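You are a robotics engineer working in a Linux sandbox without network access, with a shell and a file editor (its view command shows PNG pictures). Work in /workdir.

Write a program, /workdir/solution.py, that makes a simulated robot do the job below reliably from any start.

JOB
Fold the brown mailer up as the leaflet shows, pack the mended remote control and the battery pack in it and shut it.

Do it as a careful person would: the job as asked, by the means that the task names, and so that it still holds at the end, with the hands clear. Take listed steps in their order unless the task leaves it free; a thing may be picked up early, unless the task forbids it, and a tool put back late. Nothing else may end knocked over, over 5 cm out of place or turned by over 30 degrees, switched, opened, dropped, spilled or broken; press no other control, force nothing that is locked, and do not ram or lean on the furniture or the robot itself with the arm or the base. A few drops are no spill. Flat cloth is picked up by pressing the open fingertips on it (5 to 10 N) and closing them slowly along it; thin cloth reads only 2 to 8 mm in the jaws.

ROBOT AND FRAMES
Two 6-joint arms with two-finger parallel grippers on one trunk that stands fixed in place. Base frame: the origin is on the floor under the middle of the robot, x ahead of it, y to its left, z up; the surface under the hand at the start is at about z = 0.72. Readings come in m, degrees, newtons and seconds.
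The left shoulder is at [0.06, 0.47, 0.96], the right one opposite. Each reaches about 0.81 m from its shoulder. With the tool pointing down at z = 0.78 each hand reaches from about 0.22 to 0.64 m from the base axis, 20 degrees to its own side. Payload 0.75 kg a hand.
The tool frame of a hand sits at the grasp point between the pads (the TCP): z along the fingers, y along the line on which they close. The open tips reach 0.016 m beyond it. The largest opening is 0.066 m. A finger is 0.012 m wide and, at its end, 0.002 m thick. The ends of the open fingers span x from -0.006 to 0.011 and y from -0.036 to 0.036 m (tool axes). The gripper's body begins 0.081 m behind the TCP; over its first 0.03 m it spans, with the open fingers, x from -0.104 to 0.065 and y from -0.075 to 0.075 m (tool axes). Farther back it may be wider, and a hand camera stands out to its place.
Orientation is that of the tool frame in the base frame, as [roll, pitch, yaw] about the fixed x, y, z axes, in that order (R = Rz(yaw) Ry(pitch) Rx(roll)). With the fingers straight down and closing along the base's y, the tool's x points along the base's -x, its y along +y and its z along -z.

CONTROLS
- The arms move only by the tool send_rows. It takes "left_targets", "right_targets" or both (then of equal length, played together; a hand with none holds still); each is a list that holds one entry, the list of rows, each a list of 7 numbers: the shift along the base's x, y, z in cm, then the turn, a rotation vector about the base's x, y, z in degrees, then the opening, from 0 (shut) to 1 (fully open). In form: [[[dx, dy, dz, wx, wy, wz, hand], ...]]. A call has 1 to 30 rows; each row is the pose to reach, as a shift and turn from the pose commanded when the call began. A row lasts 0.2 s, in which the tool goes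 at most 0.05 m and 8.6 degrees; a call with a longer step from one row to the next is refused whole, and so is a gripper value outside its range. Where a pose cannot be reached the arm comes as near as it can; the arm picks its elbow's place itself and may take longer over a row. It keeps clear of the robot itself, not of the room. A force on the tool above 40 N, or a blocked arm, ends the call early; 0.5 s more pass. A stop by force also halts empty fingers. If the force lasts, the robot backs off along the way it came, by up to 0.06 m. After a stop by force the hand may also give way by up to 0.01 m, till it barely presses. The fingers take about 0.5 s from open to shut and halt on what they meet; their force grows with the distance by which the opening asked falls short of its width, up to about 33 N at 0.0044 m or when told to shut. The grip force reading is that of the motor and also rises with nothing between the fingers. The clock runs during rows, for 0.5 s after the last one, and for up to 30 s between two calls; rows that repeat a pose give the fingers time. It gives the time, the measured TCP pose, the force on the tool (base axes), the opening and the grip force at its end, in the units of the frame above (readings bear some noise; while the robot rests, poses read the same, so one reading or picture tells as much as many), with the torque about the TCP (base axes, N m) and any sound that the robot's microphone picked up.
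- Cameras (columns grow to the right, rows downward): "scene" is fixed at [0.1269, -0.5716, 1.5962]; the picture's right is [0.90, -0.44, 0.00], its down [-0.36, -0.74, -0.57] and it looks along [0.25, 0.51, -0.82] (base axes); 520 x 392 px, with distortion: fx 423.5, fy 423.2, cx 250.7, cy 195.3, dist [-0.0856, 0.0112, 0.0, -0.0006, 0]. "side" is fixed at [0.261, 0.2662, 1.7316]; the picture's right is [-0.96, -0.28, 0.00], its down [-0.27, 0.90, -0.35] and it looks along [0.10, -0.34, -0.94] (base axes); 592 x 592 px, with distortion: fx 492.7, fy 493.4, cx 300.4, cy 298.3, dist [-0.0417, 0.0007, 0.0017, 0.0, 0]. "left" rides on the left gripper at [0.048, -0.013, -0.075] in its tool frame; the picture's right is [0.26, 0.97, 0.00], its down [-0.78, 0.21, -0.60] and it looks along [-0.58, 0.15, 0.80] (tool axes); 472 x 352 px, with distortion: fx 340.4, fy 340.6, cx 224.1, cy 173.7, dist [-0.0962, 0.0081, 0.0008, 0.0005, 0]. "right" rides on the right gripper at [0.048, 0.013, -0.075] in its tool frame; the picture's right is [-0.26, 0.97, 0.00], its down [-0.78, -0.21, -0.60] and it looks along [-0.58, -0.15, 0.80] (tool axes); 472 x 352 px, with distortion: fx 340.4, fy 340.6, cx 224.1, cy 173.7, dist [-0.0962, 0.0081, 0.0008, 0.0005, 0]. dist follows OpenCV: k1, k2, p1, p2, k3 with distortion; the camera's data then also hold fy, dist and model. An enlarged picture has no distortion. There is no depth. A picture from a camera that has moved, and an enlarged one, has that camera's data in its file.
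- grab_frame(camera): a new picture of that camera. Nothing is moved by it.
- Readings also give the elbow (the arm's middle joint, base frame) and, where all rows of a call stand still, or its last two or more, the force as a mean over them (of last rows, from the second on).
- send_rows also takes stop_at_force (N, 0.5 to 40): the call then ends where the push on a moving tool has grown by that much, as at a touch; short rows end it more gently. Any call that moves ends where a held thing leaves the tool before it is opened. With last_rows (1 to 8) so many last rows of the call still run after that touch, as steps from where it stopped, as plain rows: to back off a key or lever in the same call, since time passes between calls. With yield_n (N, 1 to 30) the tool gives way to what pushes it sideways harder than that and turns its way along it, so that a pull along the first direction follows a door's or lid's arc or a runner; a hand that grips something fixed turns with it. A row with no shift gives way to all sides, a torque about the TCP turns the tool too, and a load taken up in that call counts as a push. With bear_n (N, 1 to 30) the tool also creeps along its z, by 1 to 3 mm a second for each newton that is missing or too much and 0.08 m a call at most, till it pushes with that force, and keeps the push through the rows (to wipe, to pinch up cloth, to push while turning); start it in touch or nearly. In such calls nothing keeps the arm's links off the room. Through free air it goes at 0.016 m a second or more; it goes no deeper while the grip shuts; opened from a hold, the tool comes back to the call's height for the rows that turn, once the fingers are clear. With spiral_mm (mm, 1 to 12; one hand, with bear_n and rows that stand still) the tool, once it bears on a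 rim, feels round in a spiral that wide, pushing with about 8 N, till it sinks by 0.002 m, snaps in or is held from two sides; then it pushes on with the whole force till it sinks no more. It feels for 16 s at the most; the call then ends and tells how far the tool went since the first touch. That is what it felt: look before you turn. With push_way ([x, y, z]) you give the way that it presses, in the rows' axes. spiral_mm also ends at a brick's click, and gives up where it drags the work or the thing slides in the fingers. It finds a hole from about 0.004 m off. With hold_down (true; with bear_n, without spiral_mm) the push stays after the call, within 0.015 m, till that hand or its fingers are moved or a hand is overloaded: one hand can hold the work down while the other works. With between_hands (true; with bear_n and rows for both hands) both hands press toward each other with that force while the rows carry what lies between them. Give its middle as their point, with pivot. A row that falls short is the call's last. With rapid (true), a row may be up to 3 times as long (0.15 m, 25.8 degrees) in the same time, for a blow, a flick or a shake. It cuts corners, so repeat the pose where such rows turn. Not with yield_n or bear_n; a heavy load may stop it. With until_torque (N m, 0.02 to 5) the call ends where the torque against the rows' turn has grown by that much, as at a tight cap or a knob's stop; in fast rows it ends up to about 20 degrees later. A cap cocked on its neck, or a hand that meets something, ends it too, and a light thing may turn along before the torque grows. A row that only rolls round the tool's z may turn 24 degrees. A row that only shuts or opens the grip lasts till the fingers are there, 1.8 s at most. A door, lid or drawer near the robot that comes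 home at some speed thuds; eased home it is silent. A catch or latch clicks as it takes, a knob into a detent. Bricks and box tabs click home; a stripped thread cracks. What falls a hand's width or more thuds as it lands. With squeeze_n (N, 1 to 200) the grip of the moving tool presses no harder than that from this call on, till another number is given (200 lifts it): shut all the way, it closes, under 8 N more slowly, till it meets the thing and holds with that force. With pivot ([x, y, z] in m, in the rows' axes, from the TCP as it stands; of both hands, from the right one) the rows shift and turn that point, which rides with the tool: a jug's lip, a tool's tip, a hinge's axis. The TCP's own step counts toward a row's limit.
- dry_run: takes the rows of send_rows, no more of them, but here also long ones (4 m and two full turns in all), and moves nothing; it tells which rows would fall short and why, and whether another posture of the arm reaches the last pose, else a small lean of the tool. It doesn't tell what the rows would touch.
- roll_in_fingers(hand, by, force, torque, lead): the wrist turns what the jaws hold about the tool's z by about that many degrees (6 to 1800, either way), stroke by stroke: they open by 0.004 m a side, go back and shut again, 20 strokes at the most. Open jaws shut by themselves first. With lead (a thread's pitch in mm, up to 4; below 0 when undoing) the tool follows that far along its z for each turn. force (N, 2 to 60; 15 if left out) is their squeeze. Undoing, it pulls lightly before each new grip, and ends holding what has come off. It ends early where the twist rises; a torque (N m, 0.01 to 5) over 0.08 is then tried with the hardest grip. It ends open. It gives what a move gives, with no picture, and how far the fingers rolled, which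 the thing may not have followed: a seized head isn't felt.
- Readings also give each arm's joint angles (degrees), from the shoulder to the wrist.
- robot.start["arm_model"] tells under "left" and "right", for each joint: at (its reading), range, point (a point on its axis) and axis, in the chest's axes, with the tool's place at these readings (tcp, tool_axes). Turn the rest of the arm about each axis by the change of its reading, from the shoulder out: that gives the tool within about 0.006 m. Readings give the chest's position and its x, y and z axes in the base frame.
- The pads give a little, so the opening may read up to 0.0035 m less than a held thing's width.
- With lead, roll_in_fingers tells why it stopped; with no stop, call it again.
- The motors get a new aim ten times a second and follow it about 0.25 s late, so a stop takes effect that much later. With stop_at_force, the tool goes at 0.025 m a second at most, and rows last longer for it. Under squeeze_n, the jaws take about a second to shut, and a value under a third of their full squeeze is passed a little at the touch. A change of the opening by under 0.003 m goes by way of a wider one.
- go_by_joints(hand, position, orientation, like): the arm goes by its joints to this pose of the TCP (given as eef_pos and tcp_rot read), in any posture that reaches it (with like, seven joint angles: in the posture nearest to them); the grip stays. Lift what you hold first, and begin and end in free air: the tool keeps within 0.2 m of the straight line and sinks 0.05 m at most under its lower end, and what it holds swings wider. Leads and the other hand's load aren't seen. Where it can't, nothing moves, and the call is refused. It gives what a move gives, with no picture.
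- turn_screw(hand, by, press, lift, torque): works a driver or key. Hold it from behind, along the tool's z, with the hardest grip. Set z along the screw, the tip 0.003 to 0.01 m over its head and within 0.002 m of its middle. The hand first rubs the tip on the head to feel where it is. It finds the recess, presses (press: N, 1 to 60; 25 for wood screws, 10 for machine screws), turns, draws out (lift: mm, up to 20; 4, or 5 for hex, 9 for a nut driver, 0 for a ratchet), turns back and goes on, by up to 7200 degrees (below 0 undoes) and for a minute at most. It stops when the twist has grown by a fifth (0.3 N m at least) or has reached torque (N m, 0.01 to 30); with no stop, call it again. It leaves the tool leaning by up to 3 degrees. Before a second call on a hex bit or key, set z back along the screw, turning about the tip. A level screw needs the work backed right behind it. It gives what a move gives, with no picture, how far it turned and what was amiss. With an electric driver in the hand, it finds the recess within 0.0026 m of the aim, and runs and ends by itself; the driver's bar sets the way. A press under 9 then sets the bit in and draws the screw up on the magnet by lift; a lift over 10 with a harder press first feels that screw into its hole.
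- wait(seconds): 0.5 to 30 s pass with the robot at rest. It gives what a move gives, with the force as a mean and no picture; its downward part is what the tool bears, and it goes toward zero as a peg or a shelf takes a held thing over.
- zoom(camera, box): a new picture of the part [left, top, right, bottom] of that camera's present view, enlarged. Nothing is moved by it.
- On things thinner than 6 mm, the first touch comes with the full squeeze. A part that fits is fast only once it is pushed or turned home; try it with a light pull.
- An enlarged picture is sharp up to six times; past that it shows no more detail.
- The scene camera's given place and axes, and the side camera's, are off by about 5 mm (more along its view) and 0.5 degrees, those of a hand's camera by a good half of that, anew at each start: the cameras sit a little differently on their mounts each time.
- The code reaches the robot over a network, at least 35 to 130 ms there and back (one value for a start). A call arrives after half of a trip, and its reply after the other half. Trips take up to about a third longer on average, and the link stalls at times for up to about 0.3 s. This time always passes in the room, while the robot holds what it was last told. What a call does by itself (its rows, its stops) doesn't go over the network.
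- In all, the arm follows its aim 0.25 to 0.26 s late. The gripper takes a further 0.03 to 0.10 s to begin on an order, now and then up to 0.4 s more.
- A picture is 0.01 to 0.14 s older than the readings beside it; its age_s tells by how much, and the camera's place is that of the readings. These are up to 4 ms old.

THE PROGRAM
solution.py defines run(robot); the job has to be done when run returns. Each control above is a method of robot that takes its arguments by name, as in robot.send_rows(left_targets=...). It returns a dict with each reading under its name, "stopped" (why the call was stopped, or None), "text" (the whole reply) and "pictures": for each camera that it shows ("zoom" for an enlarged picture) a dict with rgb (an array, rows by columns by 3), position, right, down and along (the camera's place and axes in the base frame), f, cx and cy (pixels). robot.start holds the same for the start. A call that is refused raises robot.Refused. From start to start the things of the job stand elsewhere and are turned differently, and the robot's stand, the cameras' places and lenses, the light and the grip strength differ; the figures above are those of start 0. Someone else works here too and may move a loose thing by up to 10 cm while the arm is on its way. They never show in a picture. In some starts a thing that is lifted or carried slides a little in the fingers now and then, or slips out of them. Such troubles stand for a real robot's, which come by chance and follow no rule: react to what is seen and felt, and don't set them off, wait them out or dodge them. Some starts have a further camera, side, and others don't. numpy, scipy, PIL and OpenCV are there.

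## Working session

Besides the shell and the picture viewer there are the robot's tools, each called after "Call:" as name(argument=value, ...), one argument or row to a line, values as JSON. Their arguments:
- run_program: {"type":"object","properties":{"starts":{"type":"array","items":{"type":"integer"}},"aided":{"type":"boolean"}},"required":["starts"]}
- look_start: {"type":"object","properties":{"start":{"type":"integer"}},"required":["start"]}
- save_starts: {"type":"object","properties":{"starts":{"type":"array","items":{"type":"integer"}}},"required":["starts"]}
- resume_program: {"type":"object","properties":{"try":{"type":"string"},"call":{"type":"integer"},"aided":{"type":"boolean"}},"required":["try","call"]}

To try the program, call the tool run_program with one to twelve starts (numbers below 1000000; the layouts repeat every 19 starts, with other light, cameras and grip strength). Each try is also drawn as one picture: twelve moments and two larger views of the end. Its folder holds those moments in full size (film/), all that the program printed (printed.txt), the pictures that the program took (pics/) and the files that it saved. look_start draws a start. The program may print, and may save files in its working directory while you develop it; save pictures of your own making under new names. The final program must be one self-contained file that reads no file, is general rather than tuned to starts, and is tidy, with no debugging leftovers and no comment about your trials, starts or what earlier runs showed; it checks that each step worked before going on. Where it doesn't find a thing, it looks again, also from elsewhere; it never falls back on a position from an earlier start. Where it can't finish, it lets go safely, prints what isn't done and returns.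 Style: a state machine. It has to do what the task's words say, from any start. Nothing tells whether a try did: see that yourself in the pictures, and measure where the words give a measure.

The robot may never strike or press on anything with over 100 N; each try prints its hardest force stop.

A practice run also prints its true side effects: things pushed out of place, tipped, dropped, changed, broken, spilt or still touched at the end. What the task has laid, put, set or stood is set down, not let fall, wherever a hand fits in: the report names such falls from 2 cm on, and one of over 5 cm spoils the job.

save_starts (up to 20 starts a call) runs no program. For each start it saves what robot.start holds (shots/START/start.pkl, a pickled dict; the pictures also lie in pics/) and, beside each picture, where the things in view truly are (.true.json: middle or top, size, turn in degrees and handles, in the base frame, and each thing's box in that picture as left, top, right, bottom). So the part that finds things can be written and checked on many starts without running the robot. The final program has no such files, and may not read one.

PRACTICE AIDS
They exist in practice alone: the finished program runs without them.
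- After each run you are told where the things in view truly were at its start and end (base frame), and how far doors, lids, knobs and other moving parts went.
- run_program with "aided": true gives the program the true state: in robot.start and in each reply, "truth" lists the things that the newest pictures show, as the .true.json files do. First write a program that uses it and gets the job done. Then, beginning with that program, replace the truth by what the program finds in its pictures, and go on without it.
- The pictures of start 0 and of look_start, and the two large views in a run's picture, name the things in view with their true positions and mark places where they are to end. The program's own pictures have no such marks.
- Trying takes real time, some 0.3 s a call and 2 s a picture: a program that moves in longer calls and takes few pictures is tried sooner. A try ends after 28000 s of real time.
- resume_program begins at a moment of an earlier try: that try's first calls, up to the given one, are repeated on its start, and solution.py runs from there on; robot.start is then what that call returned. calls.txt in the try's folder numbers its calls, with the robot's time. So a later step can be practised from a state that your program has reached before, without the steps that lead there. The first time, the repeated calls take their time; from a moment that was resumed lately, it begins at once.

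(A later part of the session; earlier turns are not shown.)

Call:
run_program(
  starts=[1,2,4,11,12,13,14,16],
  aided=true,
)

```text
start 1: the program ran to its end; ended at 1542 s after 512 calls; force stops 2, the hardest at 40 N; side effects: none; picture: runs/085_start1/film.png
truly, at the start (base frame, m): brown mailer middle [0.324, -0.006, 0.721], turned -129.0 degrees; mended remote control middle [0.304, -0.343, 0.728], turned -63.0 degrees; brown mailer inside top [0.327, -0.008, 0.723], turned -129.0 degrees; battery pack middle [0.454, -0.37, 0.728], turned -108.0 degrees; brown mailer front wall middle [0.255, 0.05, 0.721], turned to 0.0 degrees (shut 90.0, open 0.0); brown mailer right outer wall middle [0.244, -0.106, 0.721], turned to -0.0 degrees (shut 90.0, open 0.0); brown mailer right front ear middle [0.18, -0.045, 0.721], turned to -0.0 degrees (shut 90.0, open 0.0); brown mailer back wall middle [0.394, -0.061, 0.721], turned to -0.0 degrees (shut 90.0, open 0.0); brown mailer right wall top middle [0.223, -0.133, 0.721], turned to 0.0 degrees (shut 90.0, open 0.0); brown mailer right back ear middle [0.318, -0.155, 0.721], turned to 0.0 degrees (shut 90.0, open 0.0); brown mailer left outer wall middle [0.405, 0.095, 0.721], turned to -0.0 degrees (shut 90.0, open 0.0); brown mailer left front ear middle [0.331, 0.144, 0.721], turned to -0.0 degrees (shut 90.0, open 0.0); brown mailer right inner wall middle [0.202, -0.159, 0.721], turned to 0.0 degrees (shut 90.0, open 0.0); brown mailer left back ear middle [0.469, 0.034, 0.721], turned to 0.0 degrees (shut 90.0, open 0.0); brown mailer left wall top middle [0.426, 0.122, 0.721], turned to 0.0 degrees (shut 90.0, open 0.0); brown mailer right lid wing middle [0.395, -0.202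, 0.721], turned to 0.0 degrees (shut 90.0, open 0.0)
truly, at the end (base frame, m): brown mailer middle [0.432, 0.003, 0.721], turned -105.0 degrees; mended remote control middle [0.404, 0.013, 0.731], turned 161.0 degrees; brown mailer inside top [0.435, 0.002, 0.723], turned -105.0 degrees; battery pack middle [0.458, -0.007, 0.731], turned 75.0 degrees; brown mailer right wall top middle [0.407, -0.089, 0.783], turned to 81.5 degrees (shut 90.0, open 0.0); brown mailer right lid wing middle [0.405, -0.081, 0.797], turned to 88.1 degrees (shut 90.0, open 0.0); brown mailer right front ear middle [0.376, -0.081, 0.75], turned to 89.5 degrees (shut 90.0, open 0.0); brown mailer left front ear middle [0.425, 0.103, 0.75], turned to 89.5 degrees (shut 90.0, open 0.0); brown mailer right outer wall middle [0.406, -0.092, 0.752], turned to 89.6 degrees (shut 90.0, open 0.0); brown mailer left lid wing middle [0.451, 0.088, 0.797], turned to 88.1 degrees (shut 90.0, open 0.0); brown mailer left wall top middle [0.457, 0.095, 0.783], turned to 81.1 degrees (shut 90.0, open 0.0); brown mailer right inner wall middle [0.408, -0.086, 0.753], turned to 97.7 degrees (shut 90.0, open 0.0); brown mailer left outer wall middle [0.457, 0.098, 0.752], turned to 89.6 degrees (shut 90.0, open 0.0); brown mailer left inner wall middle [0.456, 0.091, 0.754], turned to 98.2 degrees (shut 90.0, open 0.0); brown mailer right back ear middle [0.438, -0.098, 0.75], turned to 89.5 degrees (shut 90.0, open 0.0); brown mailer tuck flap middle [0.37, 0.019, 0.843], turned to 42.9 degrees (shut 90.0, open 0.0)
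truly, parts that move: brown mailer front wall turns from 90 (shut) to 0 (open) degrees: 0 at the start, 0 to 142.6 on the way, 91.2 at the end; brown mailer right outer wall turns from 90 (shut) to 0 (open) degrees: -0 at the start, -5 to 90.4 on the way, 89.6 at the end; brown mailer right front ear turns from 90 (shut) to 0 (open) degrees: -0 at the start, -17.3 to 150.6 on the way, 89.5 at the end; brown mailer back wall turns from 90 (shut) to 0 (open) degrees: -0 at the start, -0 to 91.3 on the way, 91.3 at the end; brown mailer right wall top turns from 90 (shut) to 0 (open) degrees: 0 at the start, 0 to 84.2 on the way, 81.5 at the end; brown mailer right back ear turns from 90 (shut) to 0 (open) degrees: 0 at the start, -1.3 to 142.3 on the way, 89.5 at the end; brown mailer left outer wall turns from 90 (shut) to 0 (open) degrees: -0 at the start, -0.4 to 90.4 on the way, 89.6 at the end; brown mailer left front ear turns from 90 (shut) to 0 (open) degrees: -0 at the start, -17.3 to 142.8 on the way, 89.5 at the end
Not done: could not shut the lid; the steps from 'shut' on are left.

start 2: the program ran to its end; ended at 1229 s after 527 calls; force stops 1, the hardest at 40 N; side effects: none; picture: runs/085_start2/film.png
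truly, at the start (base frame, m): brown mailer middle [0.326, 0.012, 0.721], turned -55.0 degrees; mended remote control middle [0.248, -0.323, 0.728], turned -93.0 degrees; brown mailer inside top [0.329, 0.014, 0.723], turned -55.0 degrees; battery pack middle [0.473, -0.335, 0.728], turned -110.0 degrees; brown mailer back wall middle [0.399, 0.064, 0.721], turned to -0.0 degrees (shut 90.0, open 0.0); brown mailer front wall middle [0.253, -0.04, 0.721], turned to 0.0 degrees (shut 90.0, open 0.0); brown mailer right outer wall middle [0.401, -0.093, 0.721], turned to -0.0 degrees (shut 90.0, open 0.0); brown mailer right back ear middle [0.468, -0.036, 0.721], turned to 0.0 degrees (shut 90.0, open 0.0); brown mailer left outer wall middle [0.251, 0.117, 0.721], turned to -0.0 degrees (shut 90.0, open 0.0); brown mailer left back ear middle [0.327, 0.162, 0.721], turned to 0.0 degrees (shut 90.0, open 0.0); brown mailer lid middle [0.47, 0.115, 0.721], turned to -0.0 degrees (shut 90.0, open 0.0); brown mailer right wall top middle [0.42, -0.121, 0.721], turned to 0.0 degrees (shut 90.0, open 0.0); brown mailer right front ear middle [0.324, -0.138, 0.721], turned to -0.0 degrees (shut 90.0, open 0.0); brown mailer left wall top middle [0.231, 0.145, 0.721], turned to 0.0 degrees (shut 90.0, open 0.0); brown mailer left front ear middle [0.184, 0.059, 0.721], turned to -0.0 degrees (shut 90.0, open 0.0); brown mailer right lid wing middle [0.535, 0.026, 0.721], turned to 0.0 degrees (shut 90.0, open 0.0)
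truly, at the end (base frame, m): brown mailer middle [0.37, 0.009, 0.721], turned -74.0 degrees; mended remote control middle [0.336, -0.001, 0.731], turned -164.0 degrees; brown mailer inside top [0.374, 0.01, 0.723], turned -74.0 degrees; battery pack middle [0.399, 0.032, 0.731], turned 115.0 degrees; brown mailer left lid wing middle [0.38, 0.106, 0.837], turned to 81.3 degrees (shut 90.0, open 0.0); brown mailer tuck flap middle [0.398, 0.017, 0.91], turned to 52.7 degrees (shut 90.0, open 0.0); brown mailer left wall top middle [0.343, 0.1, 0.783], turned to 77.6 degrees (shut 90.0, open 0.0); brown mailer right lid wing middle [0.43, -0.065, 0.837], turned to 87.2 degrees (shut 90.0, open 0.0); brown mailer lid middle [0.427, 0.026, 0.839], turned to 13.9 degrees (shut 90.0, open 0.0); brown mailer right wall top middle [0.397, -0.082, 0.783], turned to 77.4 degrees (shut 90.0, open 0.0); brown mailer left back ear middle [0.378, 0.111, 0.754], turned to 89.9 degrees (shut 90.0, open 0.0); brown mailer left outer wall middle [0.342, 0.104, 0.752], turned to 89.7 degrees (shut 90.0, open 0.0); brown mailer left inner wall middle [0.344, 0.097, 0.754], turned to 101.6 degrees (shut 90.0, open 0.0); brown mailer left front ear middle [0.308, 0.09, 0.754], turned to 89.9 degrees (shut 90.0, open 0.0); brown mailer right front ear middle [0.362, -0.092, 0.754], turned to 89.9 degrees (shut 90.0, open 0.0); brown mailer right outer wall middle [0.398, -0.085, 0.752], turned to 89.7 degrees (shut 90.0, open 0.0)
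truly, parts that move: brown mailer back wall turns from 90 (shut) to 0 (open) degrees: -0 at the start, -0 to 85 on the way, 83 at the end; brown mailer front wall turns from 90 (shut) to 0 (open) degrees: 0 at the start, 0 to 144.4 on the way, 82.9 at the end; brown mailer right outer wall turns from 90 (shut) to 0 (open) degrees: -0 at the start, -0.2 to 90.4 on the way, 89.7 at the end; brown mailer right back ear turns from 90 (shut) to 0 (open) degrees: 0 at the start, -1.3 to 146 on the way, 89.9 at the end; brown mailer left outer wall turns from 90 (shut) to 0 (open) degrees: -0 at the start, -0.3 to 90.4 on the way, 89.7 at the end; brown mailer left back ear turns from 90 (shut) to 0 (open) degrees: 0 at the start, -7 to 143.9 on the way, 89.9 at the end; brown mailer lid turns from 90 (shut) to 0 (open) degrees: -0 at the start, -0.5 to 34.6 on the way, 13.9 at the end; brown mailer right wall top turns from 90 (shut) to 0 (open) degrees: 0 at the start, 0 to 80.2 on the way, 77.4 at the end
Not done: could not slide the mailer into place; the steps from 'shut' on are left.

start 4: the program ran to its end; ended at 1479 s after 491 calls; force stops 2, the hardest at 41 N; side effects: none; picture: runs/085_start4/film.png
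truly, at the start (base frame, m): brown mailer middle [0.281, 0.007, 0.721], turned -89.0 degrees; mended remote control middle [0.332, -0.328, 0.728], turned -115.0 degrees; brown mailer inside top [0.285, 0.007, 0.723], turned -89.0 degrees; battery pack middle [0.486, -0.394, 0.728], turned -116.0 degrees; brown mailer back wall middle [0.37, 0.008, 0.721], turned to -0.0 degrees (shut 90.0, open 0.0); brown mailer front wall middle [0.192, 0.005, 0.721], turned to 0.0 degrees (shut 90.0, open 0.0); brown mailer right outer wall middle [0.283, -0.122, 0.721], turned to -0.0 degrees (shut 90.0, open 0.0); brown mailer left outer wall middle [0.279, 0.136, 0.721], turned to -0.0 degrees (shut 90.0, open 0.0); brown mailer right back ear middle [0.371, -0.113, 0.721], turned to 0.0 degrees (shut 90.0, open 0.0); brown mailer right front ear middle [0.194, -0.116, 0.721], turned to -0.0 degrees (shut 90.0, open 0.0); brown mailer right inner wall middle [0.284, -0.19, 0.721], turned to 0.0 degrees (shut 90.0, open 0.0); brown mailer left back ear middle [0.367, 0.129, 0.721], turned to 0.0 degrees (shut 90.0, open 0.0); brown mailer right wall top middle [0.283, -0.156, 0.721], turned to 0.0 degrees (shut 90.0, open 0.0); brown mailer left front ear middle [0.191, 0.126, 0.721], turned to -0.0 degrees (shut 90.0, open 0.0); brown mailer lid middle [0.458, 0.009, 0.721], turned to -0.0 degrees (shut 90.0, open 0.0); brown mailer left wall top middle [0.278, 0.169, 0.721], turned to 0.0 degrees (shut 90.0, open 0.0)
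truly, at the end (base frame, m): brown mailer middle [0.256, -0.041, 0.722], turned -99.0 degrees; mended remote control middle [0.245, -0.045, 0.731], turned 174.0 degrees; brown mailer inside top [0.26, -0.042, 0.723], turned -99.0 degrees; battery pack middle [0.296, -0.048, 0.731], turned 81.0 degrees; brown mailer left lid wing middle [0.295, 0.046, 0.836], turned to 77.1 degrees (shut 90.0, open 0.0); brown mailer left wall top middle [0.27, 0.053, 0.782], turned to 94.9 degrees (shut 90.0, open 0.0); brown mailer left front ear middle [0.236, 0.058, 0.752], turned to 89.5 degrees (shut 90.0, open 0.0); brown mailer tuck flap middle [0.265, -0.043, 0.895], turned to 78.9 degrees (shut 90.0, open 0.0); brown mailer left inner wall middle [0.27, 0.049, 0.752], turned to 84.8 degrees (shut 90.0, open 0.0); brown mailer left outer wall middle [0.271, 0.056, 0.752], turned to 89.6 degrees (shut 90.0, open 0.0); brown mailer front wall middle [0.196, -0.032, 0.752], turned to 86.7 degrees (shut 90.0, open 0.0); brown mailer lid middle [0.302, -0.049, 0.839], turned to 9.7 degrees (shut 90.0, open 0.0); brown mailer left back ear middle [0.302, 0.048, 0.75], turned to 89.5 degrees (shut 90.0, open 0.0); brown mailer back wall middle [0.314, -0.05, 0.752], turned to 91.2 degrees (shut 90.0, open 0.0); brown mailer right lid wing middle [0.267, -0.136, 0.836], turned to 78.1 degrees (shut 90.0, open 0.0); brown mailer right wall top middle [0.242, -0.136, 0.783], turned to 82.4 degrees (shut 90.0, open 0.0)
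truly, parts that move: brown mailer back wall turns from 90 (shut) to 0 (open) degrees: -0 at the start, -0 to 91.3 on the way, 91.2 at the end; brown mailer front wall turns from 90 (shut) to 0 (open) degrees: 0 at the start, 0 to 143.9 on the way, 86.7 at the end; brown mailer right outer wall turns from 90 (shut) to 0 (open) degrees: -0 at the start, -0.3 to 90.4 on the way, 89.6 at the end; brown mailer left outer wall turns from 90 (shut) to 0 (open) degrees: -0 at the start, -0.3 to 91.1 on the way, 89.6 at the end; brown mailer right back ear turns from 90 (shut) to 0 (open) degrees: 0 at the start, -1.3 to 147.7 on the way, 89.5 at the end; brown mailer right front ear turns from 90 (shut) to 0 (open) degrees: -0 at the start, -21 to 146.7 on the way, 89.5 at the end; brown mailer right inner wall turns from 90 (shut) to 0 (open) degrees: 0 at the start, -1.1 to 109.5 on the way, 96.9 at the end; brown mailer left back ear turns from 90 (shut) to 0 (open) degrees: 0 at the start, -6.5 to 143.6 on the way, 89.5 at the end
Not done: could not go on after mishaps; the steps from 'shut' on are left.

start 11: the program ran to its end; ended at 1191 s after 386 calls; force stops 1, the hardest at 40 N; side effects: none; picture: runs/085_start11/film.png
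truly, at the start (base frame, m): brown mailer middle [0.316, -0.001, 0.721], turned -84.0 degrees; mended remote control middle [0.298, -0.304, 0.728], turned -78.0 degrees; brown mailer inside top [0.32, 0.0, 0.723], turned -84.0 degrees; battery pack middle [0.422, -0.343, 0.728], turned -92.0 degrees; brown mailer right inner wall middle [0.336, -0.196, 0.721], turned to 0.0 degrees (shut 90.0, open 0.0); brown mailer front wall middle [0.227, -0.01, 0.721], turned to 0.0 degrees (shut 90.0, open 0.0); brown mailer right wall top middle [0.333, -0.163, 0.721], turned to 0.0 degrees (shut 90.0, open 0.0); brown mailer back wall middle [0.405, 0.009, 0.721], turned to -0.0 degrees (shut 90.0, open 0.0); brown mailer right outer wall middle [0.329, -0.129, 0.721], turned to -0.0 degrees (shut 90.0, open 0.0); brown mailer right front ear middle [0.241, -0.13, 0.721], turned to -0.0 degrees (shut 90.0, open 0.0); brown mailer left outer wall middle [0.302, 0.128, 0.721], turned to -0.0 degrees (shut 90.0, open 0.0); brown mailer left front ear middle [0.215, 0.111, 0.721], turned to -0.0 degrees (shut 90.0, open 0.0); brown mailer right back ear middle [0.416, -0.112, 0.721], turned to 0.0 degrees (shut 90.0, open 0.0); brown mailer left wall top middle [0.298, 0.161, 0.721], turned to 0.0 degrees (shut 90.0, open 0.0); brown mailer left back ear middle [0.39, 0.129, 0.721], turned to 0.0 degrees (shut 90.0, open 0.0); brown mailer left inner wall middle [0.295, 0.195, 0.721], turned to 0.0 degrees (shut 90.0, open 0.0)
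truly, at the end (base frame, m): brown mailer middle [0.307, 0.1, 0.721], turned -89.0 degrees; mended remote control middle [0.298, 0.105, 0.731], turned -179.0 degrees; brown mailer left lid wing middle [0.308, 0.189, 0.812], turned to 87.0 degrees (shut 90.0, open 0.0); brown mailer tuck flap middle [0.266, 0.1, 0.858], turned to 76.1 degrees (shut 90.0, open 0.0); brown mailer lid middle [0.328, 0.101, 0.826], turned to 39.1 degrees (shut 90.0, open 0.0); brown mailer left wall top middle [0.306, 0.196, 0.782], turned to 93.8 degrees (shut 90.0, open 0.0); brown mailer left outer wall middle [0.305, 0.199, 0.752], turned to 89.6 degrees (shut 90.0, open 0.0); brown mailer left inner wall middle [0.306, 0.192, 0.752], turned to 85.5 degrees (shut 90.0, open 0.0); brown mailer left back ear middle [0.338, 0.196, 0.75], turned to 89.5 degrees (shut 90.0, open 0.0); brown mailer left front ear middle [0.272, 0.195, 0.751], turned to 89.5 degrees (shut 90.0, open 0.0); brown mailer back wall middle [0.366, 0.101, 0.752], turned to 91.3 degrees (shut 90.0, open 0.0); brown mailer right lid wing middle [0.311, 0.013, 0.812], turned to 89.3 degrees (shut 90.0, open 0.0); brown mailer front wall middle [0.247, 0.099, 0.752], turned to 88.4 degrees (shut 90.0, open 0.0); brown mailer right wall top middle [0.309, 0.005, 0.783], turned to 80.1 degrees (shut 90.0, open 0.0); brown mailer right inner wall middle [0.309, 0.009, 0.754], turned to 99.1 degrees (shut 90.0, open 0.0); brown mailer right outer wall middle [0.309, 0.002, 0.752], turned to 89.6 degrees (shut 90.0, open 0.0)
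truly, parts that move: brown mailer right inner wall turns from 90 (shut) to 0 (open) degrees: 0 at the start, -1.3 to 109.1 on the way, 99.1 at the end; brown mailer front wall turns from 90 (shut) to 0 (open) degrees: 0 at the start, 0 to 145.6 on the way, 88.4 at the end; brown mailer right wall top turns from 90 (shut) to 0 (open) degrees: 0 at the start, 0 to 80.8 on the way, 80.1 at the end; brown mailer back wall turns from 90 (shut) to 0 (open) degrees: -0 at the start, -0 to 91.3 on the way, 91.3 at the end; brown mailer right outer wall turns from 90 (shut) to 0 (open) degrees: -0 at the start, -0.3 to 90.4 on the way, 89.6 at the end; brown mailer right front ear turns from 90 (shut) to 0 (open) degrees: -0 at the start, -25.8 to 145.3 on the way, 89.5 at the end; brown mailer left outer wall turns from 90 (shut) to 0 (open) degrees: -0 at the start, -0.3 to 90.4 on the way, 89.6 at the end; brown mailer left front ear turns from 90 (shut) to 0 (open) degrees: -0 at the start, -25.8 to 143.6 on the way, 89.5 at the end
Not done: could not shut the lid; the steps from 'shut' on are left.

start 12: the program ran to its end; ended at 1102 s after 370 calls; force stops 1, the hardest at 41 N; side effects: none; picture: runs/085_start12/film.png
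truly, at the start (base frame, m): brown mailer middle [0.303, 0.06, 0.721], turned -104.0 degrees; mended remote control middle [0.303, -0.299, 0.728], turned -86.0 degrees; brown mailer inside top [0.307, 0.059, 0.723], turned -104.0 degrees; battery pack middle [0.41, -0.367, 0.728], turned -90.0 degrees; brown mailer back wall middle [0.39, 0.037, 0.721], turned to -0.0 degrees (shut 90.0, open 0.0); brown mailer right back ear middle [0.358, -0.08, 0.721], turned to 0.0 degrees (shut 90.0, open 0.0); brown mailer lid middle [0.475, 0.015, 0.721], turned to -0.0 degrees (shut 90.0, open 0.0); brown mailer right outer wall middle [0.271, -0.065, 0.721], turned to -0.0 degrees (shut 90.0, open 0.0); brown mailer left back ear middle [0.419, 0.155, 0.721], turned to 0.0 degrees (shut 90.0, open 0.0); brown mailer front wall middle [0.217, 0.082, 0.721], turned to 0.0 degrees (shut 90.0, open 0.0); brown mailer left outer wall middle [0.335, 0.185, 0.721], turned to -0.0 degrees (shut 90.0, open 0.0); brown mailer right lid wing middle [0.449, -0.091, 0.721], turned to 0.0 degrees (shut 90.0, open 0.0); brown mailer right wall top middle [0.262, -0.098, 0.721], turned to 0.0 degrees (shut 90.0, open 0.0); brown mailer left lid wing middle [0.503, 0.121, 0.721], turned to 0.0 degrees (shut 90.0, open 0.0); brown mailer right front ear middle [0.187, -0.036, 0.721], turned to -0.0 degrees (shut 90.0, open 0.0); brown mailer left wall top middle [0.344, 0.217, 0.721], turned to 0.0 degrees (shut 90.0, open 0.0)
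truly, at the end (base frame, m): brown mailer middle [0.243, 0.058, 0.722], turned -87.0 degrees; mended remote control middle [0.24, 0.059, 0.731], turned -180.0 degrees; brown mailer inside top [0.247, 0.058, 0.723], turned -87.0 degrees; battery pack middle [0.283, 0.061, 0.731], turned 93.0 degrees; brown mailer left lid wing middle [0.26, 0.153, 0.834], turned to 72.4 degrees (shut 90.0, open 0.0); brown mailer tuck flap middle [0.246, 0.058, 0.892], turned to 79.7 degrees (shut 90.0, open 0.0); brown mailer lid middle [0.287, 0.06, 0.838], turned to 12.8 degrees (shut 90.0, open 0.0); brown mailer right lid wing middle [0.27, -0.031, 0.834], turned to 82.2 degrees (shut 90.0, open 0.0); brown mailer left wall top middle [0.238, 0.153, 0.782], turned to 94.9 degrees (shut 90.0, open 0.0); brown mailer left back ear middle [0.27, 0.155, 0.75], turned to 89.5 degrees (shut 90.0, open 0.0); brown mailer left outer wall middle [0.237, 0.156, 0.752], turned to 89.6 degrees (shut 90.0, open 0.0); brown mailer left inner wall middle [0.238, 0.15, 0.752], turned to 85.4 degrees (shut 90.0, open 0.0); brown mailer right wall top middle [0.248, -0.037, 0.782], turned to 93.8 degrees (shut 90.0, open 0.0); brown mailer left front ear middle [0.204, 0.151, 0.752], turned to 89.5 degrees (shut 90.0, open 0.0); brown mailer back wall middle [0.301, 0.061, 0.752], turned to 91.3 degrees (shut 90.0, open 0.0); brown mailer right outer wall middle [0.249, -0.04, 0.752], turned to 89.6 degrees (shut 90.0, open 0.0)
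truly, parts that move: brown mailer back wall turns from 90 (shut) to 0 (open) degrees: -0 at the start, -0 to 91.3 on the way, 91.3 at the end; brown mailer right back ear turns from 90 (shut) to 0 (open) degrees: 0 at the start, -1.2 to 146 on the way, 89.5 at the end; brown mailer lid turns from 90 (shut) to 0 (open) degrees: -0 at the start, -3.6 to 31.4 on the way, 12.8 at the end; brown mailer right outer wall turns from 90 (shut) to 0 (open) degrees: -0 at the start, -0.3 to 90.4 on the way, 89.6 at the end; brown mailer left back ear turns from 90 (shut) to 0 (open) degrees: 0 at the start, -6.7 to 143.9 on the way, 89.5 at the end; brown mailer front wall turns from 90 (shut) to 0 (open) degrees: 0 at the start, 0 to 143.6 on the way, 88.1 at the end; brown mailer left outer wall turns from 90 (shut) to 0 (open) degrees: -0 at the start, -0.4 to 90.4 on the way, 89.6 at the end; brown mailer right lid wing turns from 90 (shut) to 0 (open) degrees: 0 at the start, -1.4 to 139.9 on the way, 82.2 at the end
Not done: could not shut the lid; the steps from 'shut' on are left.

start 13: the program ran to its end; ended at 1159 s after 374 calls; force stops 1, the hardest at 40 N; side effects: none; picture: runs/085_start13/film.png
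truly, at the start (base frame, m): brown mailer middle [0.298, 0.064, 0.721], turned -64.0 degrees; mended remote control middle [0.314, -0.312, 0.728], turned -87.0 degrees; brown mailer inside top [0.302, 0.066, 0.723], turned -64.0 degrees; battery pack middle [0.427, -0.321, 0.728], turned -62.0 degrees; brown mailer back wall middle [0.379, 0.103, 0.721], turned to -0.0 degrees (shut 90.0, open 0.0); brown mailer right outer wall middle [0.355, -0.052, 0.721], turned to -0.0 degrees (shut 90.0, open 0.0); brown mailer right back ear middle [0.431, -0.007, 0.721], turned to 0.0 degrees (shut 90.0, open 0.0); brown mailer right wall top middle [0.37, -0.083, 0.721], turned to 0.0 degrees (shut 90.0, open 0.0); brown mailer front wall middle [0.218, 0.025, 0.721], turned to 0.0 degrees (shut 90.0, open 0.0); brown mailer right front ear middle [0.272, -0.084, 0.721], turned to -0.0 degrees (shut 90.0, open 0.0); brown mailer right inner wall middle [0.384, -0.113, 0.721], turned to 0.0 degrees (shut 90.0, open 0.0); brown mailer lid middle [0.458, 0.141, 0.721], turned to -0.0 degrees (shut 90.0, open 0.0); brown mailer right lid wing middle [0.507, 0.043, 0.721], turned to 0.0 degrees (shut 90.0, open 0.0); brown mailer left back ear middle [0.325, 0.211, 0.721], turned to 0.0 degrees (shut 90.0, open 0.0); brown mailer left outer wall middle [0.242, 0.18, 0.721], turned to -0.0 degrees (shut 90.0, open 0.0); brown mailer left front ear middle [0.166, 0.134, 0.721], turned to -0.0 degrees (shut 90.0, open 0.0)
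truly, at the end (base frame, m): brown mailer middle [0.414, -0.007, 0.721], turned -81.0 degrees; mended remote control middle [0.377, -0.01, 0.731], turned -171.0 degrees; battery pack middle [0.415, -0.005, 0.731], turned 99.0 degrees; brown mailer left wall top middle [0.399, 0.087, 0.783], turned to 80.7 degrees (shut 90.0, open 0.0); brown mailer left lid wing middle [0.396, 0.079, 0.794], turned to 88.2 degrees (shut 90.0, open 0.0); brown mailer right front ear middle [0.393, -0.106, 0.753], turned to 89.6 degrees (shut 90.0, open 0.0); brown mailer left outer wall middle [0.399, 0.09, 0.752], turned to 89.6 degrees (shut 90.0, open 0.0); brown mailer left front ear middle [0.363, 0.081, 0.753], turned to 89.5 degrees (shut 90.0, open 0.0); brown mailer left inner wall middle [0.4, 0.083, 0.754], turned to 98.6 degrees (shut 90.0, open 0.0); brown mailer left back ear middle [0.431, 0.092, 0.75], turned to 89.5 degrees (shut 90.0, open 0.0); brown mailer right lid wing middle [0.423, -0.094, 0.794], turned to 88.2 degrees (shut 90.0, open 0.0); brown mailer right wall top middle [0.428, -0.101, 0.783], turned to 82.3 degrees (shut 90.0, open 0.0); brown mailer right outer wall middle [0.429, -0.104, 0.752], turned to 89.6 degrees (shut 90.0, open 0.0); brown mailer right inner wall middle [0.428, -0.097, 0.753], turned to 97.0 degrees (shut 90.0, open 0.0); brown mailer tuck flap middle [0.35, -0.017, 0.854], turned to 5.9 degrees (shut 90.0, open 0.0); brown mailer right back ear middle [0.46, -0.096, 0.75], turned to 89.5 degrees (shut 90.0, open 0.0)
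truly, parts that move: brown mailer back wall turns from 90 (shut) to 0 (open) degrees: -0 at the start, -0 to 91.3 on the way, 91.3 at the end; brown mailer right outer wall turns from 90 (shut) to 0 (open) degrees: -0 at the start, -0.3 to 90.4 on the way, 89.6 at the end; brown mailer right back ear turns from 90 (shut) to 0 (open) degrees: 0 at the start, -1.2 to 147.9 on the way, 89.5 at the end; brown mailer right wall top turns from 90 (shut) to 0 (open) degrees: 0 at the start, 0 to 82.4 on the way, 82.3 at the end; brown mailer front wall turns from 90 (shut) to 0 (open) degrees: 0 at the start, 0 to 142.6 on the way, 83.5 at the end; brown mailer right front ear turns from 90 (shut) to 0 (open) degrees: -0 at the start, -17.2 to 145.9 on the way, 89.6 at the end; brown mailer right inner wall turns from 90 (shut) to 0 (open) degrees: 0 at the start, -0.8 to 105.2 on the way, 97 at the end; brown mailer lid turns from 90 (shut) to 0 (open) degrees: -0 at the start, -3 to 90.2 on the way, 57.2 at the end
Not done: could not shut the lid; the steps from 'shut' on are left.

start 14: the program ran to its end; ended at 1519 s after 507 calls; force stops 1, the hardest at 40 N; side effects: none; picture: runs/085_start14/film.png
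truly, at the start (base frame, m): brown mailer middle [0.272, 0.072, 0.721], turned -81.0 degrees; mended remote control middle [0.301, -0.344, 0.728], turned -81.0 degrees; brown mailer inside top [0.276, 0.072, 0.723], turned -81.0 degrees; battery pack middle [0.444, -0.319, 0.728], turned -80.0 degrees; brown mailer back wall middle [0.361, 0.085, 0.721], turned to -0.0 degrees (shut 90.0, open 0.0); brown mailer front wall middle [0.184, 0.058, 0.721], turned to 0.0 degrees (shut 90.0, open 0.0); brown mailer right outer wall middle [0.292, -0.056, 0.721], turned to -0.0 degrees (shut 90.0, open 0.0); brown mailer right back ear middle [0.378, -0.034, 0.721], turned to 0.0 degrees (shut 90.0, open 0.0); brown mailer right front ear middle [0.204, -0.061, 0.721], turned to -0.0 degrees (shut 90.0, open 0.0); brown mailer right wall top middle [0.297, -0.089, 0.721], turned to 0.0 degrees (shut 90.0, open 0.0); brown mailer left outer wall middle [0.253, 0.199, 0.721], turned to -0.0 degrees (shut 90.0, open 0.0); brown mailer left back ear middle [0.341, 0.205, 0.721], turned to 0.0 degrees (shut 90.0, open 0.0); brown mailer right inner wall middle [0.302, -0.122, 0.721], turned to 0.0 degrees (shut 90.0, open 0.0); brown mailer left front ear middle [0.167, 0.178, 0.721], turned to -0.0 degrees (shut 90.0, open 0.0); brown mailer lid middle [0.448, 0.099, 0.721], turned to -0.0 degrees (shut 90.0, open 0.0); brown mailer left wall top middle [0.247, 0.233, 0.721], turned to 0.0 degrees (shut 90.0, open 0.0)
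truly, at the end (base frame, m): brown mailer middle [0.266, -0.025, 0.721], turned -100.0 degrees; mended remote control middle [0.258, -0.022, 0.731], turned 176.0 degrees; brown mailer inside top [0.27, -0.026, 0.723], turned -100.0 degrees; battery pack middle [0.303, -0.031, 0.731], turned 80.0 degrees; brown mailer left wall top middle [0.282, 0.069, 0.782], turned to 94.8 degrees (shut 90.0, open 0.0); brown mailer left lid wing middle [0.304, 0.061, 0.835], turned to 78.3 degrees (shut 90.0, open 0.0); brown mailer left front ear middle [0.248, 0.074, 0.752], turned to 89.5 degrees (shut 90.0, open 0.0); brown mailer front wall middle [0.206, -0.015, 0.752], turned to 87.2 degrees (shut 90.0, open 0.0); brown mailer left inner wall middle [0.281, 0.065, 0.752], turned to 84.6 degrees (shut 90.0, open 0.0); brown mailer left outer wall middle [0.282, 0.072, 0.752], turned to 89.6 degrees (shut 90.0, open 0.0); brown mailer tuck flap middle [0.273, -0.026, 0.903], turned to 58.9 degrees (shut 90.0, open 0.0); brown mailer lid middle [0.31, -0.033, 0.839], turned to 11.5 degrees (shut 90.0, open 0.0); brown mailer left back ear middle [0.313, 0.063, 0.75], turned to 89.5 degrees (shut 90.0, open 0.0); brown mailer back wall middle [0.323, -0.035, 0.752], turned to 91.2 degrees (shut 90.0, open 0.0); brown mailer right lid wing middle [0.274, -0.118, 0.835], turned to 82.2 degrees (shut 90.0, open 0.0); brown mailer right wall top middle [0.25, -0.119, 0.782], turned to 93.0 degrees (shut 90.0, open 0.0)
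truly, parts that move: brown mailer back wall turns from 90 (shut) to 0 (open) degrees: -0 at the start, -0 to 91.3 on the way, 91.2 at the end; brown mailer front wall turns from 90 (shut) to 0 (open) degrees: 0 at the start, 0 to 142.4 on the way, 87.2 at the end; brown mailer right outer wall turns from 90 (shut) to 0 (open) degrees: -0 at the start, -0.3 to 90.4 on the way, 89.6 at the end; brown mailer right back ear turns from 90 (shut) to 0 (open) degrees: 0 at the start, -1.2 to 146.5 on the way, 89.5 at the end; brown mailer right front ear turns from 90 (shut) to 0 (open) degrees: -0 at the start, -16.7 to 145 on the way, 89.5 at the end; brown mailer right wall top turns from 90 (shut) to 0 (open) degrees: 0 at the start, 0 to 93.7 on the way, 93 at the end; brown mailer left outer wall turns from 90 (shut) to 0 (open) degrees: -0 at the start, -0.3 to 90.4 on the way, 89.6 at the end; brown mailer left back ear turns from 90 (shut) to 0 (open) degrees: 0 at the start, -6.8 to 144.3 on the way, 89.5 at the end
Not done: could not go on after mishaps; the steps from 'shut' on are left.

start 16: the program ran to its end; ended at 456 s after 164 calls; force stops 0; side effects: none; picture: runs/085_start16/film.png
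truly, at the start (base frame, m): brown mailer middle [0.294, 0.036, 0.721], turned -110.0 degrees; mended remote control middle [0.301, -0.346, 0.728], turned -66.0 degrees; brown mailer inside top [0.298, 0.035, 0.723], turned -110.0 degrees; battery pack middle [0.474, -0.387, 0.728], turned -115.0 degrees; brown mailer back wall middle [0.378, 0.005, 0.721], turned to -0.0 degrees (shut 90.0, open 0.0); brown mailer left back ear middle [0.419, 0.119, 0.721], turned to 0.0 degrees (shut 90.0, open 0.0); brown mailer left outer wall middle [0.339, 0.157, 0.721], turned to -0.0 degrees (shut 90.0, open 0.0); brown mailer lid middle [0.461, -0.025, 0.721], turned to -0.0 degrees (shut 90.0, open 0.0); brown mailer right back ear middle [0.335, -0.108, 0.721], turned to 0.0 degrees (shut 90.0, open 0.0); brown mailer front wall middle [0.21, 0.067, 0.721], turned to 0.0 degrees (shut 90.0, open 0.0); brown mailer right outer wall middle [0.25, -0.085, 0.721], turned to -0.0 degrees (shut 90.0, open 0.0); brown mailer left wall top middle [0.35, 0.189, 0.721], turned to 0.0 degrees (shut 90.0, open 0.0); brown mailer left lid wing middle [0.499, 0.077, 0.721], turned to 0.0 degrees (shut 90.0, open 0.0); brown mailer left front ear middle [0.253, 0.18, 0.721], turned to -0.0 degrees (shut 90.0, open 0.0); brown mailer right lid wing middle [0.424, -0.128, 0.721], turned to 0.0 degrees (shut 90.0, open 0.0); brown mailer right wall top middle [0.238, -0.117, 0.721], turned to 0.0 degrees (shut 90.0, open 0.0)
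truly, at the end (base frame, m): brown mailer middle [0.386, 0.001, 0.722], turned -89.0 degrees; mended remote control middle [0.301, -0.346, 0.728], turned -66.0 degrees; brown mailer inside top [0.39, 0.001, 0.723], turned -89.0 degrees; battery pack middle [0.474, -0.387, 0.728], turned -115.0 degrees; brown mailer left front ear middle [0.32, 0.12, 0.75], turned to -0.9 degrees (shut 90.0, open 0.0); brown mailer right front ear middle [0.326, -0.122, 0.75], turned to -0.9 degrees (shut 90.0, open 0.0); brown mailer left inner wall middle [0.381, 0.196, 0.729], turned to -0.6 degrees (shut 90.0, open 0.0); brown mailer left wall top middle [0.382, 0.163, 0.722], turned to 11.5 degrees (shut 90.0, open 0.0); brown mailer right inner wall middle [0.391, -0.194, 0.731], turned to -0.6 degrees (shut 90.0, open 0.0); brown mailer left outer wall middle [0.383, 0.13, 0.722], turned to -0.0 degrees (shut 90.0, open 0.0); brown mailer right wall top middle [0.39, -0.162, 0.722], turned to 15.2 degrees (shut 90.0, open 0.0); brown mailer left back ear middle [0.466, 0.124, 0.738], turned to 0.9 degrees (shut 90.0, open 0.0); brown mailer right outer wall middle [0.389, -0.128, 0.722], turned to -0.0 degrees (shut 90.0, open 0.0); brown mailer left lid wing middle [0.542, 0.114, 0.788], turned to -0.2 degrees (shut 90.0, open 0.0); brown mailer front wall middle [0.323, -0.001, 0.751], turned to 82.2 degrees (shut 90.0, open 0.0); brown mailer right back ear middle [0.473, -0.118, 0.737], turned to 0.1 degrees (shut 90.0, open 0.0)
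truly, parts that move: brown mailer back wall turns from 90 (shut) to 0 (open) degrees: -0 at the start, -0 to 37.4 on the way, 33.2 at the end; brown mailer left back ear turns from 90 (shut) to 0 (open) degrees: 0 at the start, 0 to 1.9 on the way, 0.9 at the end; brown mailer left outer wall turns from 90 (shut) to 0 (open) degrees: -0 at the start, -0.3 to 0.6 on the way, -0 at the end; brown mailer lid turns from 90 (shut) to 0 (open) degrees: -0 at the start, -0 to 5.6 on the way, 0.9 at the end; brown mailer right back ear turns from 90 (shut) to 0 (open) degrees: 0 at the start, 0 to 0.1 on the way, 0.1 at the end; brown mailer front wall turns from 90 (shut) to 0 (open) degrees: 0 at the start, 0 to 139.1 on the way, 82.2 at the end; brown mailer right outer wall turns from 90 (shut) to 0 (open) degrees: -0 at the start, -0.2 to 0.6 on the way, -0 at the end; brown mailer left wall top turns from 90 (shut) to 0 (open) degrees: 0 at the start, 0 to 16.6 on the way, 11.5 at the end
Not done: could not fold the back wall up; the steps from 'back wall' on are left.
```

```bash
cd /workdir; cut -c1-190 runs/085_start16/log.txt | tail -32; echo; sed -n '/back_wall/,$p' runs/085_start13/log.txt | cut -c1-190
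```

```text
-- m1 begin (call 0)
survey01 gauge [ 2.4 -0.5 -0.2] [array([ 0.2,  0.3, -0. , -1. , -1.2,  1.5]), array([ 0.1,  0.2, -0.3, -0.9, -0.2,  2.3])]
look02 36s [ 296.7   35.6 -110.4]  | err [-0.1  0.   0. ]  q0.95 
-- m2 side_creases (call 30)
look03 49s [317.5   1.8 -92. ]  | err [-0.5  0.2 -0.1]  q0.98 
look04 70s [316.2   3.2 -91.4] Rt=15 | err [-0.5 -0.3  0. ]  q0.98 
look05 93s [312.3   5.6 -91.9] Lt=11 | err [-0.6 -0.   0. ]  q0.97 
-- m5 lid_up (call 62)
look06 135s [310.    6.9 -92.4] back=37 lid=2 | err [-0.5 -0.3  0. ]  q0.93 
-- m7 front_wall (call 78)
look07 154s [380.5   2.  -90.6] back=34 | err [-0.7 -0.1  0.1]  q0.97 
look08 171s [376.3   2.6 -90.6] front=14 Rfe=0 Lfe=1 | err [-1.2 -0.1  0. ]  q0.97 
look09 193s [385.5   0.6 -90.2]  | err [-1.7  0.2 -0. ]  q0.97 
look10 228s [396.6   3.3 -87. ] front=82 Rfe=-1 Lfe=-1 | err [-0.8  0.1  0. ]  q0.97 
-- m10 back_wall (call 115)
     fold_back:1326 l miss [-0.3 -1.2 -0.3] F [-0.3 -0.  20.5] op 65.8 box [ 0.8 -0.1 -0.1] 
back wall: the right arm cannot reach there
look11 264s [396.8   2.8 -86.9]  | err [-0.7  0.1 -0. ] Rt=-5 Ri=5 q0.97 
     fold_back:1326 l miss [ 0.5  0.  -0. ] F [-2.2 -0.6 18.6] op 65.8 box [ 0.5  0.6 -0.1] Rt=15 Ri=-1
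back wall: the right arm cannot reach there
look12 314s [396.8   2.9 -86.9]  | err [-0.5  0.1  0. ] Rt=-7 Ri=7 Lt=-5 Li=5 q0.97 
     fold_back:1326 l miss [-1.5 -2.3  0.2] F [-3.8  0.8 16.4] op 65.7 box [ 0.4  0.  -0.1] Rt=15 Ri=-1 Lt=12 Li=-1
back wall: the right arm cannot reach there
look13 365s [397.1   2.5 -86.9]  | err [-0.8  0.2  0. ] Rt=-13 Ri=13 Lt=-6 Li=6 q0.97 
     fold_back:1326 l miss [ 0.4 -1.7 -0.1] F [-0.3 -2.8 21.7] op 65.9 box [ 0.4  0.7 -0.2] Rt=15 Ri=-1 Lt=12 Li=-1
back wall: the right arm cannot reach there
look14 414s [397.7   2.5 -86.9]  | err [-0.8  0.   0. ] Rt=-11 Ri=12 Lt=-11 Li=11 q0.96 
look15 455s [388.5  -0.1 -88.8]  | err [-0.7  0.2  0.1] Rt=-12 Ri=12 Lt=-11 Li=11 q0.96 
Not done: could not fold the back wall up; the steps from 'back wall' on are left.

-- m10 back_wall (call 106)
     fold_back:1326 l miss [ 1.  -0.9 -1.1] F [ 1.3 -0.3 19.3] op 66.1 box [ 0.5  0.7 -0.1] 
     fold_back:1331 r miss [-0.5  3.3 -0.3] F [-0.9  2.7  1.8] op 28.4 box [ 0.5  0.6 -0.1] back=139 lid=24 Lbe=-4
     fold_back:1336 r miss [0.  3.8 0.7] F [-1.2  4.4 -2.7] op 53.0 box [ 0.3  0.5 -0.2] back=83 lid=11
     fold_back:1337 l miss [-0.5 -0.8 -0.1] F [-1.9  2.8 -2.5] op 66.1 box [ 0.5  0.1 -0. ] back=83 lid=11
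look11 267s [384.3   4.9 -88. ] back=83 lid=11 Lbe=-1 | err [-1.2 -0.1 -0.1]  q0.95 
     fold_back:1326 l miss [ 0.8 -1.4 -1. ] F [-1.3 -0.4 17.7] op 66.1 box [1.1 0.8 0.1] 
     fold_back:1331 r miss [ 1.7 -0.4 -1.5] F [-0.9  1.4  2.2] op 28.1 box [ 0.3  0.7 -0.1] back=137 lid=26
     fold_back:1336 r miss [0.5 0.2 0.3] F [-0.3  2.9 -3. ] op 53.2 box [ 0.3  0.7 -0.2] 
     fold_back:1337 l miss [0.1 0.  0.1] F [-0.8  3.1 -2.8] op 66.1 box [ 0.6  0.5 -0.1] 
look12 323s [383.7   5.2 -88.2] back=83 lid=13 Lbe=-1 | err [-1.3 -0.4 -0.2]  q0.94 
-- m13 ears (call 129)
look13 382s [382.8   5.6 -88.6] front=81 back=78 Rfe=86 | err [-0.6  0.1  0.1]  q0.97 
look14 454s [383.3   5.9 -88.3] front=80 back=78 Lfe=86 Lbe=83 | err [-1.2 -0.1 -0.1]  q0.97 
-- m16 walls_upright (call 158)
look15 505s [378.8   7.4 -86.8] front=85 back=83 | err [-1.  -0.1 -0.2] Rt=-4 q0.97 
look16 534s [375.2   9.  -85.9] front=85 back=83 | err [-0.4 -0.2  0. ] Rt=-4 q0.98 
-- m19 side_walls (call 177)
look17 565s [372.9  13.7 -84.8] front=89 Rbe=87 Ro=50 | err [-0.8  1.8 -0.1]  q0.88 
     roll_side:1410 r miss [-0.4 -1.9 -2.5] F [ 3.9 -2.   3.5] op 60.8 box [ 0.2 -1.8 -0.2] Rfe=90 Ro=90 Rt=79 Ri=26
   STOP stopped in row 21 (right hand): the held thing left the tool; the commanded
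     roll_side:1410 r miss [0.7 0.9 2.8] F [0.9 1.4 0.6] op 10.2 box [ 0.7 -0.6 -0.3] Rfe=90 Ro=90 Rt=77 Ri=102
     roll_side:1411 r miss [1.  0.9 3.3] F [ 1.9 -0.3  3.2] op 8.5 box [ 0.8 -0.4 -0.4] Rfe=90 Ro=90 Rt=78 Ri=102
   TEXT heard: click, click
     roll_side:1412 r miss [1.  0.7 1.9] F [-1.9  0.9 10.6] op 9.0 box [ 0.8 -0.4 -0.4] Rfe=90 Ro=90 Rt=80 Ri=100
     roll_side:1413 r miss [-1.6 -0.9 -2.3] F [-2.8  3.2 -2.3] op 33.0 box [ 0.3 -1.1 -0.7] Rfe=90 Ro=90 Rt=80 Ri=99
look18 605s [372.4  13.1 -85.6] Rfe=90 Ro=90 Rt=80 | err [-1.1 -0.2  0.1] Rfe=-4 q0.98 
look19 636s [375.    5.8 -86.6] Ri=99 Lo=49 | err [-0.6 -2.  -0. ] Rfe=-4 Ro=4 q0.82 
FORCED BAD ROLL
look20 671s [374.5   5.7 -85.9] Lo=52 Lt=53 Li=50 | err [-1.  -0.2 -0.3] Rfe=-4 Lt=14 Li=-14 q0.97 
     roll_side:1410 l miss [-3.2 -1.7 -1.7] F [ 3.7 -0.7  2.7] op 54.1 box [ 1.4 -1.8  0.2] Rfe=90 Lfe=90 Lbe=90 Lo=90 Lt=56 Li=52
   STOP stopped in row 21 (left hand): the held thing left the tool; the commanded 
     roll_side:1410 l miss [-3.8 -0.7  2.6] F [-3.2  0.6 -0.7] op 8.8 box [ 2.  -3.3  0.1] Rfe=90 Lfe=90 Lbe=90 Lo=90 Lt=78 Li=102
     roll_side:1411 l miss [-3.7 -0.3  3.1] F [-0.6  0.3 -0.1] op 8.4 box [ 1.7 -3.4  0.4] Rfe=90 Lfe=90 Lbe=90 Lo=90 Lt=79 Li=101
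   TEXT heard: click, click
     roll_side:1412 l miss [-3.6 -0.3  3.9] F [-4.   0.2 10. ] op 9.2 box [ 1.5 -3.5  0.2] Rfe=90 Lfe=90 Lbe=90 Lo=90 Lt=80 Li=100
     roll_side:1413 l miss [-0.6  1.1 -0.7] F [-3.7  2.2 -1.9] op 33.1 box [ 1.4 -3.5  0.2] Rfe=90 Lfe=90 Lbe=90 Lo=90 Lt=80 Li=99
look21 729s [374.9   2.4 -86. ] Lfe=90 Lbe=90 Lo=90 Lt=80 Li=99 | err [-1.   0.4 -0.1] Rfe=-4 Lfe=-4 Lbe=-7 q0.98 
-- m23 pack (call 247)
item22 remote 1.00 [ 316.6 -309.4    3.2] z 0.728 err [ 0.4  0.4 -0.2] 16 [100.   95.4  78.2]
item23 remote 0.97 [ 316.6 -309.4    3.2] z 0.728 err [-1.6  0.4  0.3] 16 [100.   97.4  62.6]
item24 local 0.98 [ 315.  -309.     4.5] [60.  73.6 65.8]
look25 768s [375.8  -0.8 -84.7] front=87 flap=1 Rw=-1 Lw=1 | err [-1.5  0.4 -0.2] Rfe=-4 Lfe=-4 Lbe=-7 q0.97 
item26 local 0.59 [364.    2.1 -84.1] [100.   46.4  35.3]
item27 batter 1.00 [ 429.6 -318.   -61.8] z 0.728 err [ 0.4 -0.  -0.2] 16 [100.   74.2 150. ]
item28 batter 1.00 [ 429.6 -318.   -61.8] z 0.728 err [-0.6  1.  -0.2] 16 [100.   64.8 161.5]
item29 local 1.00 [ 429. -319.  119.] [100.   28.6 209. ]
look30 813s [375.8  -0.8 -84.7] flap=1 Rw=-1 Lw=1 | err [-1.4  0.4 -0.2] Rfe=-4 Lfe=-4 Lbe=-7 q0.97 
item31 local 1.00 [411.2   2.5 -84.9] [100.   89.  132.2]
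-- m26 lid_flaps (call 282)
     fold_wing:1506 r miss [1.  2.6 0.8] F [ 0.7 -2.1 -1.2] op 0.0 box [ 3.3  0.4 -0.2] lid=2 Rfe=90 Rw=142 Lfe=90
     fold_wing:1506 r miss [0.6 1.5 0.1] F [-0.5  3.  -2.3] op 0.0 box [ 3.3  0.4 -0.2] Rfe=90 Rw=85 Lfe=90
     fold_wing:1507 r miss [ 0.3  1.  -0.1] F [-0.3  2.4 -2. ] op 0.0 box [ 3.3  0.4 -0.2] Rfe=90 Rw=85 Lfe=90
look32 873s [377.5  -0.  -85.1] flap=54 Rw=85 Lw=1 | err [-1.2  0.9  0. ] Rfe=-4 Lfe=-4 Lbe=-7 q0.99 
     fold_wing:1506 l miss [0.8 8.6 3.6] F [ 4.6 -3.4  2.8] op 0.0 box [ 1.7 -2.9  0.7] lid=-3 Rfe=90 Lfe=90 Lbe=90 Lw=142
     fold_wing:1506 l miss [-0.2  3.8  0.5] F [-1.1  3.4 -3.5] op 0.0 box [ 1.7 -3.1  0.8] Rfe=90 Lfe=90 Lbe=90 Lw=85
     fold_wing:1507 l miss [0.4 3.8 0.5] F [-0.8  3.1 -2.7] op 0.0 box [ 1.7 -3.1  0.8] Rfe=90 Lfe=90 Lbe=90 Lw=85
look33 922s [378.   -2.2 -84.3] lid=4 flap=54 Rw=85 Lw=85 | err [-1.1  0.6 -0. ] Rfe=-4 Lfe=-4 Lbe=-7 q0.98 
-- m29 shut (call 315)
look34 953s [377.8   1.1 -89.6]  | err [-0.9  1.  -0.2] Rfe=-4 Lfe=-4 Lbe=-7 q0.98 
look35 985s [394.8  -2.4 -85.9] back=89 lid=55 flap=43 Rw=88 Lw=88 | err [-0.6  0.6  0.1] Rfe=-4 Rw=-5 Lfe=-4 Lbe=-7 Lw=8 q0.95 
look36 1046s [417.4  -0.2 -78.6] lid=57 flap=20 Rw=88 Lw=88 | err [-0.1  0.8  0.1] Rfe=-4 Rw=-68 Lfe=-4 Lbe=-7 Lw=6 q0.92 
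   STOP stopped in row 8 (right hand): the force on the tool passed its limit at 40
shut: stopped in row 8 (right hand): the force on the tool passed its limit at 40 N (the readings are from after the stop); the commanded pose is now the measured one
look37 1098s [410.9  -6.1 -80.8] flap=3 | err [-0.8  0.6 -0. ] Rw=-6 q0.99 
look38 1159s [415.2  -4.  -81. ] lid=57 flap=6 Rw=88 Lw=88 | err [0.  0.8 0. ] Rw=-73 Lw=8 q0.94 
Not done: could not shut the lid; the steps from 'shut' on are left.
```

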